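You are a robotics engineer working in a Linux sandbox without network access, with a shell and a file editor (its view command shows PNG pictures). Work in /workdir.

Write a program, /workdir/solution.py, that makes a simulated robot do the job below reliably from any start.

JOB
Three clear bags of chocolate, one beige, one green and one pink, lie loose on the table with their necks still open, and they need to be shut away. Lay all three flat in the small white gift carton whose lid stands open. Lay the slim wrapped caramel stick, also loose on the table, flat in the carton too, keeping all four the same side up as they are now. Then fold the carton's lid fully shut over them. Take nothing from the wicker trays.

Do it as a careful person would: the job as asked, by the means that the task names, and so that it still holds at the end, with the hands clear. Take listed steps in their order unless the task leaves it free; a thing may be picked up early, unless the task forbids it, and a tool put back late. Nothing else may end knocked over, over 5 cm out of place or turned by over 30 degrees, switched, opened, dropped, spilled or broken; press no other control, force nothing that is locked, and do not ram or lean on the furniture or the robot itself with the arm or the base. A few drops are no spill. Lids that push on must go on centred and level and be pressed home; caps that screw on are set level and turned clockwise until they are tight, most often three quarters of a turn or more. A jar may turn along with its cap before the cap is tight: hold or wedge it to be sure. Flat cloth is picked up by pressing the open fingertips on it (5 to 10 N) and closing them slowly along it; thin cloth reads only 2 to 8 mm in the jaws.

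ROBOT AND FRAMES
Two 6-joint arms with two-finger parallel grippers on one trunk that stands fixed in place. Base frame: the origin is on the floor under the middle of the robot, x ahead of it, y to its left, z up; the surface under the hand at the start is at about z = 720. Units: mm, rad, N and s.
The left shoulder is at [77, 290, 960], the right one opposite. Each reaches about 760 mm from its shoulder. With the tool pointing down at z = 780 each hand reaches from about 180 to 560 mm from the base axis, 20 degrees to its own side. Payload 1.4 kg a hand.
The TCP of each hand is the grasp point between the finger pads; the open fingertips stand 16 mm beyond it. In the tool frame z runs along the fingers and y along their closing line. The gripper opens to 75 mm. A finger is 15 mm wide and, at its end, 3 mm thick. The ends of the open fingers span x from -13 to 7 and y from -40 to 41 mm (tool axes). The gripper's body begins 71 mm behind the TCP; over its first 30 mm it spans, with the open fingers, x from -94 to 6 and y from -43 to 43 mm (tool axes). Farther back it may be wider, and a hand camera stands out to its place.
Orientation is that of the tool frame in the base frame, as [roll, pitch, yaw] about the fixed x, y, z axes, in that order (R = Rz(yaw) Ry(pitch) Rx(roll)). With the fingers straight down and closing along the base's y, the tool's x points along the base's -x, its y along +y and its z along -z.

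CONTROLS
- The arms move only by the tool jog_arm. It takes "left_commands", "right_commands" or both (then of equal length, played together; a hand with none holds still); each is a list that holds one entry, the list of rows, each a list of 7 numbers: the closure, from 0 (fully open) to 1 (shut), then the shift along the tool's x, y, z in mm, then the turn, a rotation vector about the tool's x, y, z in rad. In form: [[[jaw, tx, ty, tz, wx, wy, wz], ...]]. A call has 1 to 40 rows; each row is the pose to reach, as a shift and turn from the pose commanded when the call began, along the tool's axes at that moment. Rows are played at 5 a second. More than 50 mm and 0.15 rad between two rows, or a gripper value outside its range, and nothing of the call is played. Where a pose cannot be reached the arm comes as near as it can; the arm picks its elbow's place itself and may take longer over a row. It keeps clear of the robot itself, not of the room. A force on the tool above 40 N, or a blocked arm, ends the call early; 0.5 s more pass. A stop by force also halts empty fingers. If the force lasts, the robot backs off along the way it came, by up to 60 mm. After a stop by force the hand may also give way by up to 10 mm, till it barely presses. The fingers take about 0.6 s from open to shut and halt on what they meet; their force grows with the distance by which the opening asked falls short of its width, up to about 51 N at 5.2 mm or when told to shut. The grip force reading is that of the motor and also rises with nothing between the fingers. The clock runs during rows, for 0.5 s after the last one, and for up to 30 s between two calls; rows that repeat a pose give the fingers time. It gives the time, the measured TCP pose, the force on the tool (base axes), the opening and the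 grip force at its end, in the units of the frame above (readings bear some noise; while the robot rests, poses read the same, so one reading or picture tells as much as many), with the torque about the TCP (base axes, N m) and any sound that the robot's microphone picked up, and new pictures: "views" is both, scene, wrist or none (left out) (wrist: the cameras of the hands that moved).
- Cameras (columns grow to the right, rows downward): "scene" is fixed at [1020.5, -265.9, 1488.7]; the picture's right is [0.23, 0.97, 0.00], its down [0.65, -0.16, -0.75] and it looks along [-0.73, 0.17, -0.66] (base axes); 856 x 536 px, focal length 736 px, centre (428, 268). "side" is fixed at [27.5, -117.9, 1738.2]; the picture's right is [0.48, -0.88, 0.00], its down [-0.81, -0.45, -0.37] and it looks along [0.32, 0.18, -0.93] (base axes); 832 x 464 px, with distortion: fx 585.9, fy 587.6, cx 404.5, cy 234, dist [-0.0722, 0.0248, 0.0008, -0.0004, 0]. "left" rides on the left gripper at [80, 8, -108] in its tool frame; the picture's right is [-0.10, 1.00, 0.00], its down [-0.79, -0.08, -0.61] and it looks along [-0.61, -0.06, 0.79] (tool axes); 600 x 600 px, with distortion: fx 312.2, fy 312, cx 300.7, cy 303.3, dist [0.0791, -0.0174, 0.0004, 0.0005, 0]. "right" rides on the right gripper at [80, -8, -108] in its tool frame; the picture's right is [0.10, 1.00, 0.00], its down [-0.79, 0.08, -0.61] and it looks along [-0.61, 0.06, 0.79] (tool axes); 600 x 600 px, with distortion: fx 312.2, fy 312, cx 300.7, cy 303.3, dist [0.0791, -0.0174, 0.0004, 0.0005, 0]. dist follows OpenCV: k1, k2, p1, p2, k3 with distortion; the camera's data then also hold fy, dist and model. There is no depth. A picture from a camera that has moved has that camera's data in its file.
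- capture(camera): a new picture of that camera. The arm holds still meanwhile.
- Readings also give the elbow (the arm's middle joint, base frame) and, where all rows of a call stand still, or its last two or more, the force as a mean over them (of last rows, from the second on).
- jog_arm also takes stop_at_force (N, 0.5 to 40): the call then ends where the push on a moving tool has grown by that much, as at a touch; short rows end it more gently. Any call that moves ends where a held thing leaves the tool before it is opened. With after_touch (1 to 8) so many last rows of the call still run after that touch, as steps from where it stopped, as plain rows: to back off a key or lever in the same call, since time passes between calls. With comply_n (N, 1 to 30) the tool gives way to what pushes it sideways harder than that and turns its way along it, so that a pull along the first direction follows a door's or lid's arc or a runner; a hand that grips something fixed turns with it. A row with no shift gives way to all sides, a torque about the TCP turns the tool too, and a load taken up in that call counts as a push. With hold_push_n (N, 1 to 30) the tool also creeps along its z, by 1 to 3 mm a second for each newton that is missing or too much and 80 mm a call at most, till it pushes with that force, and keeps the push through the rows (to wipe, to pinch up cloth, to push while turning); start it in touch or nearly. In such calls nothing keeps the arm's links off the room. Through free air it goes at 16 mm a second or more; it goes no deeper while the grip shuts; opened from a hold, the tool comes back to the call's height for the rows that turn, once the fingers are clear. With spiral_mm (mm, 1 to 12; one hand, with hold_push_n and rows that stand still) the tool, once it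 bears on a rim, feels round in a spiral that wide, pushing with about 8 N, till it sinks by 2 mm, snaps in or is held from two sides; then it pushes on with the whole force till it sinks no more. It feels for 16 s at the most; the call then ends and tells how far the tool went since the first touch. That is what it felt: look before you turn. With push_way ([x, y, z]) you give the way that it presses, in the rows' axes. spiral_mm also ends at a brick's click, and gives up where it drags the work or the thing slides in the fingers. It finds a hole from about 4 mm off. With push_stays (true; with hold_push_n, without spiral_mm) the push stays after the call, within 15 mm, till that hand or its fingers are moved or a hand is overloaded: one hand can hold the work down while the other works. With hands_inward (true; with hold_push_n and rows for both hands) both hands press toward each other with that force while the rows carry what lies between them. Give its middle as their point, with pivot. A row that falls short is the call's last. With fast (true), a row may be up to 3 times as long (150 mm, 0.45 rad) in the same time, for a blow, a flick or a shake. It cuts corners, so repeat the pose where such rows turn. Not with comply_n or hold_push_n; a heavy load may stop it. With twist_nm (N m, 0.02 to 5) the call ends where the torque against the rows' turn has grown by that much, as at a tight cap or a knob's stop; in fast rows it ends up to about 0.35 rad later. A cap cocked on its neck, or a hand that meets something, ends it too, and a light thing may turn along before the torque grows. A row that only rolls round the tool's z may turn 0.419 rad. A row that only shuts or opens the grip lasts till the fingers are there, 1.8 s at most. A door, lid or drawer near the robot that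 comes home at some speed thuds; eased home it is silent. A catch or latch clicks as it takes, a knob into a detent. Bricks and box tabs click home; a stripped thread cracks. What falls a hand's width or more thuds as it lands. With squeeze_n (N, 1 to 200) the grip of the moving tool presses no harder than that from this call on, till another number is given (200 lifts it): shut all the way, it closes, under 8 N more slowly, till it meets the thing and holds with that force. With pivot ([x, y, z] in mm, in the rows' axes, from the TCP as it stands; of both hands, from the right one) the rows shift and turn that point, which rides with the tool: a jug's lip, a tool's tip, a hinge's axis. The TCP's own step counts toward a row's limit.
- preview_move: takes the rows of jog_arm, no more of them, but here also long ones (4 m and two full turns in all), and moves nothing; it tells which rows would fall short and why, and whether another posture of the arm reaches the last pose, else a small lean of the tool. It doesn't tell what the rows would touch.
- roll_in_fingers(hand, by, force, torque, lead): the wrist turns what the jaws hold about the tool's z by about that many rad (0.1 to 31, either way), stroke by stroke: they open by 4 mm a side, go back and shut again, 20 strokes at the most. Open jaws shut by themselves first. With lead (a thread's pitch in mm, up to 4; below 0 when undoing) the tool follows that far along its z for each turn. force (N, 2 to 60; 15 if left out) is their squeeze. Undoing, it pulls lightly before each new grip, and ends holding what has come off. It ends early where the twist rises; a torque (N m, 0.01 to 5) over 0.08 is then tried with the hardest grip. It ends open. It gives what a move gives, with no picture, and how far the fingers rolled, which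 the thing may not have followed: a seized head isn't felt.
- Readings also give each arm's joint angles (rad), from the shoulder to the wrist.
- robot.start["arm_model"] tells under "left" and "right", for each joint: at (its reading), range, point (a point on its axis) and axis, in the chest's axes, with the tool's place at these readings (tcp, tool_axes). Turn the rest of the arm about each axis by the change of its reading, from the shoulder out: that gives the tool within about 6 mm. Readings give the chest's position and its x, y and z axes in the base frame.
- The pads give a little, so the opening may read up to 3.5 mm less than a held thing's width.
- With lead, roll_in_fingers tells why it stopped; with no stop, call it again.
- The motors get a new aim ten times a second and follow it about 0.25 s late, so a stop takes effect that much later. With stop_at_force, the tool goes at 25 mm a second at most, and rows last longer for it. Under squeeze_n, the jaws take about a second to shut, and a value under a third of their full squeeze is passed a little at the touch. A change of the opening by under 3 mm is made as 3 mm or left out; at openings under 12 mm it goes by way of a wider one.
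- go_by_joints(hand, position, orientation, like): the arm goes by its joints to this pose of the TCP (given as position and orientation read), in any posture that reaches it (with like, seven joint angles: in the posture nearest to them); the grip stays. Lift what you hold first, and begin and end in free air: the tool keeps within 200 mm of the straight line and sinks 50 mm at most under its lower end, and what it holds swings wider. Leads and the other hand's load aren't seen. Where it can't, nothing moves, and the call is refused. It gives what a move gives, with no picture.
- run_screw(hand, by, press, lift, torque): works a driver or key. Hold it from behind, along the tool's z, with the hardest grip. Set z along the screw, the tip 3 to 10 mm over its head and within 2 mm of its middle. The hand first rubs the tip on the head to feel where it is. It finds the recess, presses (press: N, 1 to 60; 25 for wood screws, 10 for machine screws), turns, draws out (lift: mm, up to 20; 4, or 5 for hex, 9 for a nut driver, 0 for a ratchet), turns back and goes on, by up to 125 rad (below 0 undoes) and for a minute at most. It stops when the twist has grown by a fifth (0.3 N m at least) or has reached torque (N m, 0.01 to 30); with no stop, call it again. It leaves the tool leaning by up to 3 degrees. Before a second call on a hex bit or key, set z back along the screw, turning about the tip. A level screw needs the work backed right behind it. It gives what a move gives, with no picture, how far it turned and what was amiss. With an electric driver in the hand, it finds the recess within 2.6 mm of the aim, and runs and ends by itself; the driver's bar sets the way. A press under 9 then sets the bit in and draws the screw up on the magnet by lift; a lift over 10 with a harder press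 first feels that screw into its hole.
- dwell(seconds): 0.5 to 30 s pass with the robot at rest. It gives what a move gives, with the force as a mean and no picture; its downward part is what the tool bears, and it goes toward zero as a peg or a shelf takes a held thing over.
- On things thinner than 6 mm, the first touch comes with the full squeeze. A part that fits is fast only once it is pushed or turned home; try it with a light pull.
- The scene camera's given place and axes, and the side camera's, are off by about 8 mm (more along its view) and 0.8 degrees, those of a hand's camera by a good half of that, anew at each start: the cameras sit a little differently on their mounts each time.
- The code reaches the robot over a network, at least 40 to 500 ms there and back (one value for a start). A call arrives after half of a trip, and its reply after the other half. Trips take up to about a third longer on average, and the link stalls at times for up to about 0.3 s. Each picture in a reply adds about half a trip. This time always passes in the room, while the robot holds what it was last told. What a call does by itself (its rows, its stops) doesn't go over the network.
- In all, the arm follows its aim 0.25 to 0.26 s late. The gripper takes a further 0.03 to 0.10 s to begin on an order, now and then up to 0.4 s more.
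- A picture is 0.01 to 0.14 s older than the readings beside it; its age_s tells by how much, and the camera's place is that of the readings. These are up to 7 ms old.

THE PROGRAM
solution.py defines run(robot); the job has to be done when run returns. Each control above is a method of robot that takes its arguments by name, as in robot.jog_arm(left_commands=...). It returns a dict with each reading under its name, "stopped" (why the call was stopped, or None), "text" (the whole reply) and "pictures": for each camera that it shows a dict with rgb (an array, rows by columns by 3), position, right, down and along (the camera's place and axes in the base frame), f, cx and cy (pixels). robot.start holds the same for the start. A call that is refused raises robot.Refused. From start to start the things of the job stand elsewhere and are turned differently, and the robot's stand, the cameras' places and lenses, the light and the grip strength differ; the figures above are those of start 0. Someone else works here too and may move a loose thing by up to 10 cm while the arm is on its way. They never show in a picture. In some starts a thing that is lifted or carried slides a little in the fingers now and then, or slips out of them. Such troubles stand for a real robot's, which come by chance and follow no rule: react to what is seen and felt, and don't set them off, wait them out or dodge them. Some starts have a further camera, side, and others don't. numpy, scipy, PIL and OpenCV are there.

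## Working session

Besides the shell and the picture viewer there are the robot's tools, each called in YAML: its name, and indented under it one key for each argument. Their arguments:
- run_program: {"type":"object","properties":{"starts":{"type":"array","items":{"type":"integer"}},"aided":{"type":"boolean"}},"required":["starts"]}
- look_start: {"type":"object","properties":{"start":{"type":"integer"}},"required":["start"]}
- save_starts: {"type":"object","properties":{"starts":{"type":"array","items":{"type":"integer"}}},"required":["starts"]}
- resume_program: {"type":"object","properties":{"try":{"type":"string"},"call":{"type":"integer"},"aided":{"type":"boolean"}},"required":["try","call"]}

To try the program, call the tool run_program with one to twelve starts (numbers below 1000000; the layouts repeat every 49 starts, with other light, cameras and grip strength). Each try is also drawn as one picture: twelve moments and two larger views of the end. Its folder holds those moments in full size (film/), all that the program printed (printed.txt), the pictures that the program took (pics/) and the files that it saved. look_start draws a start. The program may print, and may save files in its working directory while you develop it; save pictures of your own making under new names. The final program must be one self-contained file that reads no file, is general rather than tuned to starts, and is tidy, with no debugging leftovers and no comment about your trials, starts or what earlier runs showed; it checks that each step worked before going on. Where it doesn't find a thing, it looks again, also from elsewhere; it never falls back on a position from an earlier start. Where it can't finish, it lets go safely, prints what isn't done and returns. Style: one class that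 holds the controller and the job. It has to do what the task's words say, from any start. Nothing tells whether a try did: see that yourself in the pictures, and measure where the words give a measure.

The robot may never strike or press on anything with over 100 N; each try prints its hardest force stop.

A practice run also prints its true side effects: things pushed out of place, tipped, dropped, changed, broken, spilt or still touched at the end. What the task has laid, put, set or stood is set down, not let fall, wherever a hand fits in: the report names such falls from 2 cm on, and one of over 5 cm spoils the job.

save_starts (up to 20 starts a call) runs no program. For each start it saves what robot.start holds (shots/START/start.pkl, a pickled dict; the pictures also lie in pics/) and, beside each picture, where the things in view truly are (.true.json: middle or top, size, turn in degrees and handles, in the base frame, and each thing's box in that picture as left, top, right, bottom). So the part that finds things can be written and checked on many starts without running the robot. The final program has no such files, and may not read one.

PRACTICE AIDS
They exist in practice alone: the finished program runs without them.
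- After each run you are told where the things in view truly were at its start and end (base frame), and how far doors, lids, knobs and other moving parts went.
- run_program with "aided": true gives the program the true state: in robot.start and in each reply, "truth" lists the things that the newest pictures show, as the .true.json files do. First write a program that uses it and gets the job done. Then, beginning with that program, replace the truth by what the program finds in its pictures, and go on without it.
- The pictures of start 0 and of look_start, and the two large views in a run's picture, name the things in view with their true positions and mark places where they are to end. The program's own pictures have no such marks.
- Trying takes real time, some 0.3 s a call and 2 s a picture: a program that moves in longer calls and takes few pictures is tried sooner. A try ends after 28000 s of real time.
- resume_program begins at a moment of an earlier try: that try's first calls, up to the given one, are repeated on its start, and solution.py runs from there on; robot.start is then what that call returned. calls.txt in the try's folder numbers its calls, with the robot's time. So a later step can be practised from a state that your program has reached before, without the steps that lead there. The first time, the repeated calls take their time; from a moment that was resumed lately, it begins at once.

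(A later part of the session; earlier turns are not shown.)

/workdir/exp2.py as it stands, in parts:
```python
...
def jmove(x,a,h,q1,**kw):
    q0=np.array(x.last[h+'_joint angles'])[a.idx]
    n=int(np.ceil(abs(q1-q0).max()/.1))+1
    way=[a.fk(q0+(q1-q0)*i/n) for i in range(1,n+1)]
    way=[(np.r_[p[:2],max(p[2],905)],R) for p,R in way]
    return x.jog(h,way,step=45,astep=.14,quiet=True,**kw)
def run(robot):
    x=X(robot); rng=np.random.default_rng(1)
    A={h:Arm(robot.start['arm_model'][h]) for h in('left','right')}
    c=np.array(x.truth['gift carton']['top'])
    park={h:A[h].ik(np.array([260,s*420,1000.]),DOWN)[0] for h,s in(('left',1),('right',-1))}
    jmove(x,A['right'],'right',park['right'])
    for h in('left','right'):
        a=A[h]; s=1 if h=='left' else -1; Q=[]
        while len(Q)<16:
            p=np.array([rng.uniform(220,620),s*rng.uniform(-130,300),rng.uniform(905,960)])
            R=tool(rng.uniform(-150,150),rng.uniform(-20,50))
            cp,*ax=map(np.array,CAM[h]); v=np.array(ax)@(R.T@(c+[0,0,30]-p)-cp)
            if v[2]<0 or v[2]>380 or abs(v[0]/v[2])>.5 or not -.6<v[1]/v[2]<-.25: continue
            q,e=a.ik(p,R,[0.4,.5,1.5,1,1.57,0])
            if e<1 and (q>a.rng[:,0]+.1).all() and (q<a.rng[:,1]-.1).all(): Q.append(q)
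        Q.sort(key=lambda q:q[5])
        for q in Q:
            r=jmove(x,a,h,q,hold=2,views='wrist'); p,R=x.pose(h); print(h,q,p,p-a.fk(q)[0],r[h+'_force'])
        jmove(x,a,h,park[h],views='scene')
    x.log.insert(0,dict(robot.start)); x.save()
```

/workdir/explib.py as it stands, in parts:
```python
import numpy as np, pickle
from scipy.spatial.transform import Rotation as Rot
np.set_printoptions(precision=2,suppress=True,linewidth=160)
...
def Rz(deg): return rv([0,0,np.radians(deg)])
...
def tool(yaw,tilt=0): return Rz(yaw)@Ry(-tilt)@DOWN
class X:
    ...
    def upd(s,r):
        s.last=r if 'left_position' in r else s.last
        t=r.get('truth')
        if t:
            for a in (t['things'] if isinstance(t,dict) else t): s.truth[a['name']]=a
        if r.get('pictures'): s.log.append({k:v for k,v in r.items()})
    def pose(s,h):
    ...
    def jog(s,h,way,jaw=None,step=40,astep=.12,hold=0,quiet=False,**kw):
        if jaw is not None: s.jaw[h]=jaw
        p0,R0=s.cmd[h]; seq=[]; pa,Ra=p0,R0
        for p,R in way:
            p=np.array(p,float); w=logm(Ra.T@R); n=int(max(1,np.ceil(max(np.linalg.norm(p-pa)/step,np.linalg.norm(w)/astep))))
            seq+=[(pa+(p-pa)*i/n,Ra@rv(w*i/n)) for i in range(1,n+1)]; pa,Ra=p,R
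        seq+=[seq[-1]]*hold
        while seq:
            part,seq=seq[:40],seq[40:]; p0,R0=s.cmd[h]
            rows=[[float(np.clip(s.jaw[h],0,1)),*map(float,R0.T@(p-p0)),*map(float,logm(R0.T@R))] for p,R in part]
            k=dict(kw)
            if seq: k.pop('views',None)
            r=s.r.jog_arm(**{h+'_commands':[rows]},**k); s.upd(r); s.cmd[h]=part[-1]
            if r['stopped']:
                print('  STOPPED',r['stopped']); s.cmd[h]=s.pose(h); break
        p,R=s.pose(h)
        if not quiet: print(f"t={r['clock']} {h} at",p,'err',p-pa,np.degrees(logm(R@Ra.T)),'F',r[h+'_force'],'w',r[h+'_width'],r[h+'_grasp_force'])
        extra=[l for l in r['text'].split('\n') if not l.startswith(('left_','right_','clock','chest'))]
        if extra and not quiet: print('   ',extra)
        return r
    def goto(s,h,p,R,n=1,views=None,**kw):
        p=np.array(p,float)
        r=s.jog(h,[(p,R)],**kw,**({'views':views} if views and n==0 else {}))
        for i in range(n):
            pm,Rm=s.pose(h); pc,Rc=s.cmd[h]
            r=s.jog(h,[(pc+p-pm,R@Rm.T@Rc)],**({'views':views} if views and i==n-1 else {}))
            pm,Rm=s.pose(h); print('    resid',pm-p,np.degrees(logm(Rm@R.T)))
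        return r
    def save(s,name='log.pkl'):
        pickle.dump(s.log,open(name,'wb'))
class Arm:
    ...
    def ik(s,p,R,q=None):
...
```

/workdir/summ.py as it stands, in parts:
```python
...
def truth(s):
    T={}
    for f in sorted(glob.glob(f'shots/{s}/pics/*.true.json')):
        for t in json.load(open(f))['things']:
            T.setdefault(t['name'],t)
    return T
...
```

run_program:
  starts: [0,1,2,4]
  aided: true

```text
start 0: the program ran to its end; ended at 98 s after 35 calls; force stops 0; side effects: none; picture: runs/004_start0/film.png
truly, at the start (base frame, mm): filled almond bag middle [447.0, -143.0, 724.0], turned -49.0 degrees; gift carton top [327.0, 29.0, 722.0], turned -52.0 degrees; filled matcha bag middle [320.0, -224.0, 724.0], turned 28.0 degrees; filled strawberry bag middle [353.0, 208.0, 724.0], turned -82.0 degrees; spare caramel slim stick middle [586.0, 219.0, 723.0], turned 42.0 degrees; gift carton lid middle [379.0, -38.0, 810.0], turned to 120.1 degrees (shut 0.0, open 150.0); cake menu card middle [352.0, -454.0, 757.0], turned -85.0 degrees; pistachio cake middle [394.0, -461.0, 761.0], turned -85.0 degrees; berry cake middle [382.0, -406.0, 760.0], turned -84.0 degrees; tart menu card middle [362.0, -552.0, 749.0], turned -85.0 degrees; pistachio cake middle [424.0, -458.0, 761.0], turned -85.0 degrees; berry cake middle [411.0, -403.0, 759.0], turned -85.0 degrees; milk tart middle [403.0, -567.0, 760.0], turned -85.0 degrees; dark cake middle [438.0, -510.0, 757.0], turned -84.0 degrees; white cake middle [454.0, -450.0, 762.0], turned -85.0 degrees; lemon cake middle [447.0, -396.0, 762.0], turned -84.0 degrees
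truly, at the end (base frame, mm): filled almond bag middle [447.0, -143.0, 724.0], turned -49.0 degrees; gift carton top [327.0, 29.0, 722.0], turned -52.0 degrees; filled matcha bag middle [320.0, -224.0, 724.0], turned 28.0 degrees; filled strawberry bag middle [353.0, 208.0, 724.0], turned -82.0 degrees; spare caramel slim stick middle [586.0, 219.0, 723.0], turned 42.0 degrees; gift carton lid middle [379.0, -38.0, 810.0], turned to 120.1 degrees (shut 0.0, open 150.0); cake menu card middle [352.0, -454.0, 757.0], turned -85.0 degrees; berry cake middle [382.0, -406.0, 760.0], turned -84.0 degrees; pistachio cake middle [394.0, -461.0, 761.0], turned -85.0 degrees; berry cake middle [411.0, -403.0, 759.0], turned -85.0 degrees; pistachio cake middle [424.0, -458.0, 761.0], turned -85.0 degrees; tart menu card middle [362.0, -552.0, 749.0], turned -85.0 degrees; lemon cake middle [447.0, -396.0, 762.0], turned -84.0 degrees; white cake middle [454.0, -450.0, 762.0], turned -85.0 degrees; dark cake middle [438.0, -510.0, 757.0], turned -84.0 degrees; milk tart middle [403.0, -567.0, 760.0], turned -85.0 degrees
truly, parts that move: gift carton lid turns from 0 (shut) to 150 (open) degrees: 120.1 at the start, 120.1 to 120.1 on the way, 120.1 at the end; spray bottle trigger turns from 0 (shut) to 20 (open) degrees: -0 at the start, -0 to -0 on the way, -0 at the end
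 [307.7  10.8 936.2] [0.99 2.3  1.4 ] [-3.4, 4.3, -0.7]
left [ 0.82 -0.    1.93  0.87  1.72  0.39] [279.   76.2 952.6] [-1.21 -1.15 -1.61] [2.4, -3.7, 0.8]
left [0.59 0.25 1.7  1.05 1.66 0.58] [330.3 108.4 935.8] [-0.53  1.75  0.15] [-3.9, 2.1, -1.0]
left [0.94 0.1  1.98 0.88 1.95 1.14] [264.   61.8 910.2] [-0.22  0.23 -0.83] [2.8, -2.4, 0.6]
left [0.37 0.22 1.81 1.19 1.38 1.2 ] [303.4 127.6 934.1] [-1.46  1.61 -0.82] [-3.3, 0.5, -1.3]
left [0.89 0.13 1.75 1.19 1.92 1.37] [272.   67.3 955.2] [-0.06  0.88 -4.09] [0.6, 0.7, -1.5]
left [0.89 0.63 1.06 1.43 1.76 1.51] [321.2 -35.4 959. ] [0.57 2.58 2.73] [-3.3, 5.5, -2.2]
left [0.82 0.35 1.67 1.12 1.67 1.6 ] [285.   18.7 906.3] [-0.06 -0.77 -3.25] [1.8, -2.9, -0.1]
left [0.88 0.28 1.69 1.21 1.78 1.75] [272.4  29.5 926. ] [ 0.93 -2.28 -2.15] [2.5, -1.8, 0.3]
left [0.37 0.41 1.63 1.01 1.3  1.88] [403.6  78.5 921.7] [-1.63  1.77 -1.16] [-2.5, 0.3, 0.8]
right [ 0.64  0.71  1.17  1.34  1.   -1.71] [376.5  -5.3 907.7] [ 0.72 -4.24  0.73] [-4.3, -3.0, -1.2]
right [ 0.93  0.59  1.29  1.26  1.53 -1.56] [340.1  14.6 911.9] [ 0.79  0.07 -6.02] [1.1, 0.6, 0.2]
right [ 1.14  0.52  1.47  1.17  1.63 -1.33] [266.3  28.5 905.4] [-0.74  0.33 -2.79] [2.4, 4.2, 0.2]
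right [ 0.56  0.55  1.34  1.13  1.06 -1.32] [401.6 -38.5 920.7] [ 0.38 -2.28 -4.93] [-3.0, -1.9, -1.3]
right [ 0.83  0.77  0.92  1.39  1.52 -0.76] [371.5   5.7 938.6] [ 0.76 -0.93  1.56] [-3.5, -4.3, -2.1]
right [ 0.57  0.57  1.16  1.25  1.43 -0.74] [413.9 -77.8 954.4] [-1.25  0.07 -3.66] [8.2, 5.7, 2.4]
right [ 0.89  0.    2.09  0.55  1.36 -0.36] [263.7 -23.7 923.3] [ 2.97 -1.95 -1.26] [3.4, 2.1, 0.8]
right [ 0.73  0.3   1.59  0.95  1.5  -0.24] [339.3 -45.2 947.9] [-2.73  0.15  0.41] [-3.7, -2.2, -1.3]
right [ 0.68 -0.11  2.35  0.22  1.38 -0.23] [309.4 -71.4 904.2] [-0.18 -0.15 -0.92] [2.0, 2.1, 0.4]
right [ 0.66 -0.06  2.01  0.8   1.51 -0.14] [ 298.1 -110.8  948.7] [-1.4   0.15 -0.53] [-1.4, -2.6, -1.1]
right [0.97 0.53 1.35 1.18 1.6  0.38] [268.2  20.3 928.5] [-1.13 -2.2   1.04] [-2.5, -3.8, -1.2]
right [0.95 0.76 0.97 1.34 1.65 0.84] [300.2  70.9 930. ] [-1.74 -0.18  2.42] [-4.1, -5.2, -1.7]
right [0.8  0.77 1.01 1.32 1.63 0.94] [348.8  31.9 917.3] [ 0.04 -0.08  1.33] [1.6, 2.1, 1.6]
right [0.74 0.31 1.59 1.24 1.52 1.55] [286.  -23.9 949.5] [ 1.41  1.43 -2.2 ] [2.3, 3.6, 0.8]
right [0.65 0.72 1.12 1.26 1.36 1.77] [382.2  40.  928. ] [-1.56 -1.72  2.96] [-5.8, -4.1, -1.6]
right [0.7  0.58 1.19 1.38 1.59 1.93] [367.    5.7 948.3] [ 2.61 -0.03 -3.44] [5.1, 2.5, 1.2]

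start 1: the program crashed; ended at 0 s after 0 calls; force stops 0; side effects: none; picture: runs/004_start1/film.png
truly, at the start (base frame, mm): filled almond bag middle [432.0, -157.0, 724.0], turned 106.0 degrees; gift carton top [420.0, 78.0, 722.0], turned -3.0 degrees; filled matcha bag middle [331.0, -273.0, 724.0], turned -121.0 degrees; filled strawberry bag middle [425.0, 255.0, 724.0], turned 31.0 degrees; spare caramel slim stick middle [630.0, 189.0, 723.0], turned 159.0 degrees; gift carton lid middle [503.0, 73.0, 810.0], turned to 120.1 degrees (shut 0.0, open 150.0); lemon cake middle [302.0, -498.0, 762.0], turned -97.0 degrees; berry cake middle [266.0, -497.0, 759.0], turned -97.0 degrees; berry cake middle [236.0, -494.0, 760.0], turned -97.0 degrees; lemon cake middle [331.0, -500.0, 762.0], turned -97.0 degrees; lemon cake middle [361.0, -503.0, 764.0], turned -97.0 degrees; white cake middle [298.0, -552.0, 762.0], turned -97.0 degrees; pistachio cake middle [266.0, -554.0, 761.0], turned -97.0 degrees; pistachio cake middle [236.0, -550.0, 761.0], turned -97.0 degrees; white cake middle [330.0, -554.0, 764.0], turned -97.0 degrees; gift carton middle [420.0, 78.0, 739.0], turned -3.0 degrees
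truly, at the end (base frame, mm): filled almond bag middle [432.0, -157.0, 724.0], turned 106.0 degrees; gift carton top [420.0, 78.0, 722.0], turned -3.0 degrees; filled matcha bag middle [331.0, -273.0, 724.0], turned -121.0 degrees; filled strawberry bag middle [425.0, 255.0, 724.0], turned 31.0 degrees; spare caramel slim stick middle [630.0, 189.0, 723.0], turned 159.0 degrees; gift carton lid middle [503.0, 73.0, 810.0], turned to 120.1 degrees (shut 0.0, open 150.0); lemon cake middle [302.0, -498.0, 762.0], turned -97.0 degrees; berry cake middle [266.0, -497.0, 759.0], turned -97.0 degrees; berry cake middle [236.0, -494.0, 760.0], turned -97.0 degrees; lemon cake middle [331.0, -500.0, 762.0], turned -97.0 degrees; lemon cake middle [361.0, -503.0, 764.0], turned -97.0 degrees; white cake middle [298.0, -552.0, 762.0], turned -97.0 degrees; pistachio cake middle [266.0, -554.0, 761.0], turned -97.0 degrees; pistachio cake middle [236.0, -550.0, 761.0], turned -97.0 degrees; white cake middle [330.0, -554.0, 764.0], turned -97.0 degrees; gift carton middle [420.0, 78.0, 739.0], turned -3.0 degrees
truly, parts that move: gift carton lid turns from 0 (shut) to 150 (open) degrees: 120.1 at the start, 120.1 to 120.1 on the way, 120.1 at the end
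Traceback (most recent call last):
  File "solution.py", line 87, in run
    c=np.array(x.truth['gift carton']['top'])
               ~~~~~~~~~~~~~~~~~~~~~~^^^^^^^
KeyError: 'top'

start 2: the program ran to its end; ended at 111 s after 35 calls; force stops 0; side effects: none; picture: runs/004_start2/film.png
truly, at the start (base frame, mm): filled almond bag middle [496.0, -148.0, 724.0], turned -118.0 degrees; gift carton top [455.0, 37.0, 722.0], turned -100.0 degrees; filled matcha bag middle [362.0, -268.0, 724.0], turned -54.0 degrees; filled strawberry bag middle [381.0, 188.0, 724.0], turned -18.0 degrees; spare caramel slim stick middle [662.0, 140.0, 723.0], turned 135.0 degrees; gift carton lid middle [441.0, -46.0, 810.0], turned to 120.1 degrees (shut 0.0, open 150.0); berry cake middle [315.0, -506.0, 760.0], turned -93.0 degrees; cake menu card middle [279.0, -549.0, 757.0], turned -94.0 degrees; berry cake middle [345.0, -508.0, 759.0], turned -94.0 degrees; pistachio cake middle [319.0, -563.0, 761.0], turned -94.0 degrees; lemon cake middle [381.0, -506.0, 762.0], turned -93.0 degrees; pistachio cake middle [348.0, -564.0, 761.0], turned -94.0 degrees; white cake middle [380.0, -561.0, 762.0], turned -94.0 degrees; lemon cake middle [410.0, -506.0, 762.0], turned -94.0 degrees; white cake middle [412.0, -560.0, 764.0], turned -93.0 degrees; lemon cake middle [440.0, -508.0, 764.0], turned -93.0 degrees
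truly, at the end (base frame, mm): filled almond bag middle [496.0, -148.0, 724.0], turned -118.0 degrees; gift carton top [455.0, 37.0, 722.0], turned -100.0 degrees; filled matcha bag middle [362.0, -268.0, 724.0], turned -54.0 degrees; filled strawberry bag middle [381.0, 188.0, 724.0], turned -18.0 degrees; spare caramel slim stick middle [662.0, 140.0, 723.0], turned 135.0 degrees; gift carton lid middle [441.0, -46.0, 810.0], turned to 120.1 degrees (shut 0.0, open 150.0); berry cake middle [315.0, -506.0, 760.0], turned -93.0 degrees; berry cake middle [345.0, -508.0, 759.0], turned -94.0 degrees; cake menu card middle [279.0, -549.0, 757.0], turned -94.0 degrees; lemon cake middle [381.0, -506.0, 762.0], turned -93.0 degrees; pistachio cake middle [319.0, -563.0, 761.0], turned -94.0 degrees; pistachio cake middle [348.0, -564.0, 761.0], turned -94.0 degrees; lemon cake middle [410.0, -506.0, 762.0], turned -94.0 degrees; white cake middle [380.0, -561.0, 762.0], turned -94.0 degrees; lemon cake middle [440.0, -508.0, 764.0], turned -93.0 degrees; white cake middle [412.0, -560.0, 764.0], turned -93.0 degrees
truly, parts that move: gift carton lid turns from 0 (shut) to 150 (open) degrees: 120.1 at the start, 120.1 to 120.1 on the way, 120.1 at the end
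2, 3.5, -1.3]
left [ 0.36  0.75  1.06  1.04  1.14 -0.95] [511.1  96.3 910.1] [-0.97  3.07 -4.99] [7.2, -1.8, 0.5]
left [ 0.58  0.73  1.06  1.15  1.48 -0.44] [441.9  53.4 910.2] [-1.15  1.2  -6.01] [2.3, -0.6, -1.0]
left [ 0.17 -0.11  2.15  0.51  1.39 -0.26] [387.8 226.3 940.9] [-0.14  0.13 -0.42] [2.9, -0.3, 1.9]
left [ 0.69  0.4   1.55  0.97  1.52 -0.24] [352.6  58.8 923.7] [-2.43  0.64  2.33] [-2.5, 3.4, -2.3]
left [ 0.34  0.08  1.89  0.66  1.46 -0.2 ] [404.8 166.4 952.1] [ 0.47  0.39 -0.35] [4.4, -2.5, 1.2]
left [ 0.63 -0.17  2.22  0.53  1.55 -0.03] [312.9 115.2 934.7] [ 0.99  1.06 -0.23] [3.0, -1.2, 1.0]
left [0.48 0.14 1.9  0.62 1.58 0.02] [392.5 127.4 932.6] [-1.99  0.25  0.16] [-2.9, 2.1, -0.7]
left [1.16 0.62 1.28 1.37 2.23 1.78] [283.  -44.4 922.2] [-0.37 -0.22  1.5 ] [0.1, -0.1, 0.1]
left [0.37 0.41 1.64 1.01 1.3  1.88] [404.3  77.4 919.2] [-0.93  0.67 -3.66] [2.7, -1.7, 0.3]
right [ 0.49  0.53  1.25  1.41  1.44 -1.89] [ 428.2 -128.   953. ] [-1.4  -3.32  2.14] [-4.1, -2.0, -1.0]
right [ 0.77  0.49  1.38  1.27  1.55 -1.37] [366.2 -60.2 935.7] [-0.84  0.17 -2.16] [4.3, 2.2, 1.1]
right [ 0.68  0.48  1.43  1.18  1.37 -1.34] [372.5 -60.4 920.5] [-0.09 -0.71 -2.25] [2.7, 2.6, 0.2]
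right [ 0.83  0.77  0.92  1.39  1.52 -0.76] [370.6   6.  939.2] [-0.14 -0.63  2.16] [-3.8, -5.2, -2.2]
right [ 0.45 -0.1   2.23  0.56  1.16 -0.69] [ 321.1 -130.4  914.4] [ 2.31 -0.13 -0.31] [2.5, 2.1, 1.2]
right [ 0.84 -0.12  2.11  0.71  1.43 -0.3 ] [253.1 -69.7 937.3] [-0.17 -1.09 -3.69] [0.7, -0.4, -2.1]
right [ 0.73  0.3   1.59  0.95  1.5  -0.24] [339.2 -45.2 949.7] [-2.83  0.15  2.21] [-2.7, -2.9, -1.8]
right [ 0.68 -0.11  2.35  0.22  1.38 -0.23] [309.7 -72.  905.5] [ 0.12 -0.75  0.38] [2.6, 2.4, 1.6]
right [0.6  0.2  1.72 0.73 1.62 0.08] [388.9 -79.4 957.3] [-2.07  0.87 -0.09] [-3.3, -1.4, -1.0]
right [0.86 0.38 1.58 0.66 1.86 0.46] [370.9  21.3 941. ] [-3.95 -2.66  0.18] [-3.7, -3.7, -1.0]
right [ 0.91 -0.44  2.44  0.4   2.06  0.48] [ 281.3 -116.9  954.9] [-0.14 -0.22 -0.45] [2.3, 0.9, 1.5]
right [1.26 0.13 1.92 0.62 2.05 0.74] [226.8  40.  938.5] [ 2.23 -1.97  0.57] [-0.5, -3.1, -1.7]
right [ 0.96 -0.11  2.08  0.92  2.05  1.06] [258.1 -93.8 945.8] [ 2.84  1.79 -0.76] [0.3, 3.6, 1.2]
right [1.32 0.44 1.65 1.02 2.37 1.53] [241.6  42.9 909. ] [ 0.17 -2.27  0.42] [0.3, -4.0, -1.3]
right [0.98 0.46 1.42 1.25 2.03 1.56] [305.    3.7 938.5] [-0.06 -1.73  3.08] [-1.8, -4.1, -1.9]
right [0.7  0.58 1.19 1.38 1.59 1.93] [363.3   5.8 954.5] [-1.09  0.07  2.76] [-2.5, -1.3, -0.7]

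start 4: the program crashed; ended at 0 s after 0 calls; force stops 0; side effects: none; picture: runs/004_start4/film.png
truly, at the start (base frame, mm): filled almond bag middle [236.0, -280.0, 724.0], turned 172.0 degrees; gift carton top [300.0, -4.0, 722.0], turned -179.0 degrees; filled matcha bag middle [422.0, -215.0, 724.0], turned -120.0 degrees; filled strawberry bag middle [333.0, 204.0, 724.0], turned -59.0 degrees; spare caramel slim stick middle [484.0, 237.0, 723.0], turned -152.0 degrees; gift carton lid middle [216.0, -5.0, 810.0], turned to 120.1 degrees (shut 0.0, open 150.0); gift carton middle [300.0, -4.0, 739.0], turned -179.0 degrees; berry cake middle [327.0, -451.0, 760.0], turned -84.0 degrees; lemon cake middle [393.0, -441.0, 762.0], turned -85.0 degrees; berry cake middle [357.0, -448.0, 759.0], turned -85.0 degrees; blueberry name card middle [577.0, -239.0, 734.0], turned -87.0 degrees; lemon cake middle [422.0, -436.0, 762.0], turned -85.0 degrees; lemon cake middle [451.0, -433.0, 764.0], turned -85.0 degrees; caramel name card middle [582.0, -307.0, 734.0], turned -87.0 degrees; blueberry chocolate bar middle [628.0, -238.0, 755.0], turned -91.0 degrees; cake menu card middle [298.0, -498.0, 757.0], turned -85.0 degrees
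truly, at the end (base frame, mm): filled almond bag middle [236.0, -280.0, 724.0], turned 172.0 degrees; gift carton top [300.0, -4.0, 722.0], turned -179.0 degrees; filled matcha bag middle [422.0, -215.0, 724.0], turned -120.0 degrees; filled strawberry bag middle [333.0, 204.0, 724.0], turned -59.0 degrees; spare caramel slim stick middle [484.0, 237.0, 723.0], turned -152.0 degrees; gift carton lid middle [216.0, -5.0, 810.0], turned to 120.1 degrees (shut 0.0, open 150.0); gift carton middle [300.0, -4.0, 739.0], turned -179.0 degrees; berry cake middle [327.0, -451.0, 760.0], turned -84.0 degrees; lemon cake middle [393.0, -441.0, 762.0], turned -85.0 degrees; berry cake middle [357.0, -448.0, 759.0], turned -85.0 degrees; blueberry name card middle [577.0, -239.0, 734.0], turned -87.0 degrees; lemon cake middle [422.0, -436.0, 762.0], turned -85.0 degrees; lemon cake middle [451.0, -433.0, 764.0], turned -85.0 degrees; caramel name card middle [582.0, -307.0, 734.0], turned -87.0 degrees; blueberry chocolate bar middle [628.0, -238.0, 755.0], turned -91.0 degrees; cake menu card middle [298.0, -498.0, 757.0], turned -85.0 degrees
truly, parts that move: gift carton lid turns from 0 (shut) to 150 (open) degrees: 120.1 at the start, 120.1 to 120.1 on the way, 120.1 at the end
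Traceback (most recent call last):
  File "solution.py", line 87, in run
    c=np.array(x.truth['gift carton']['top'])
               ~~~~~~~~~~~~~~~~~~~~~~^^^^^^^
KeyError: 'top'
```

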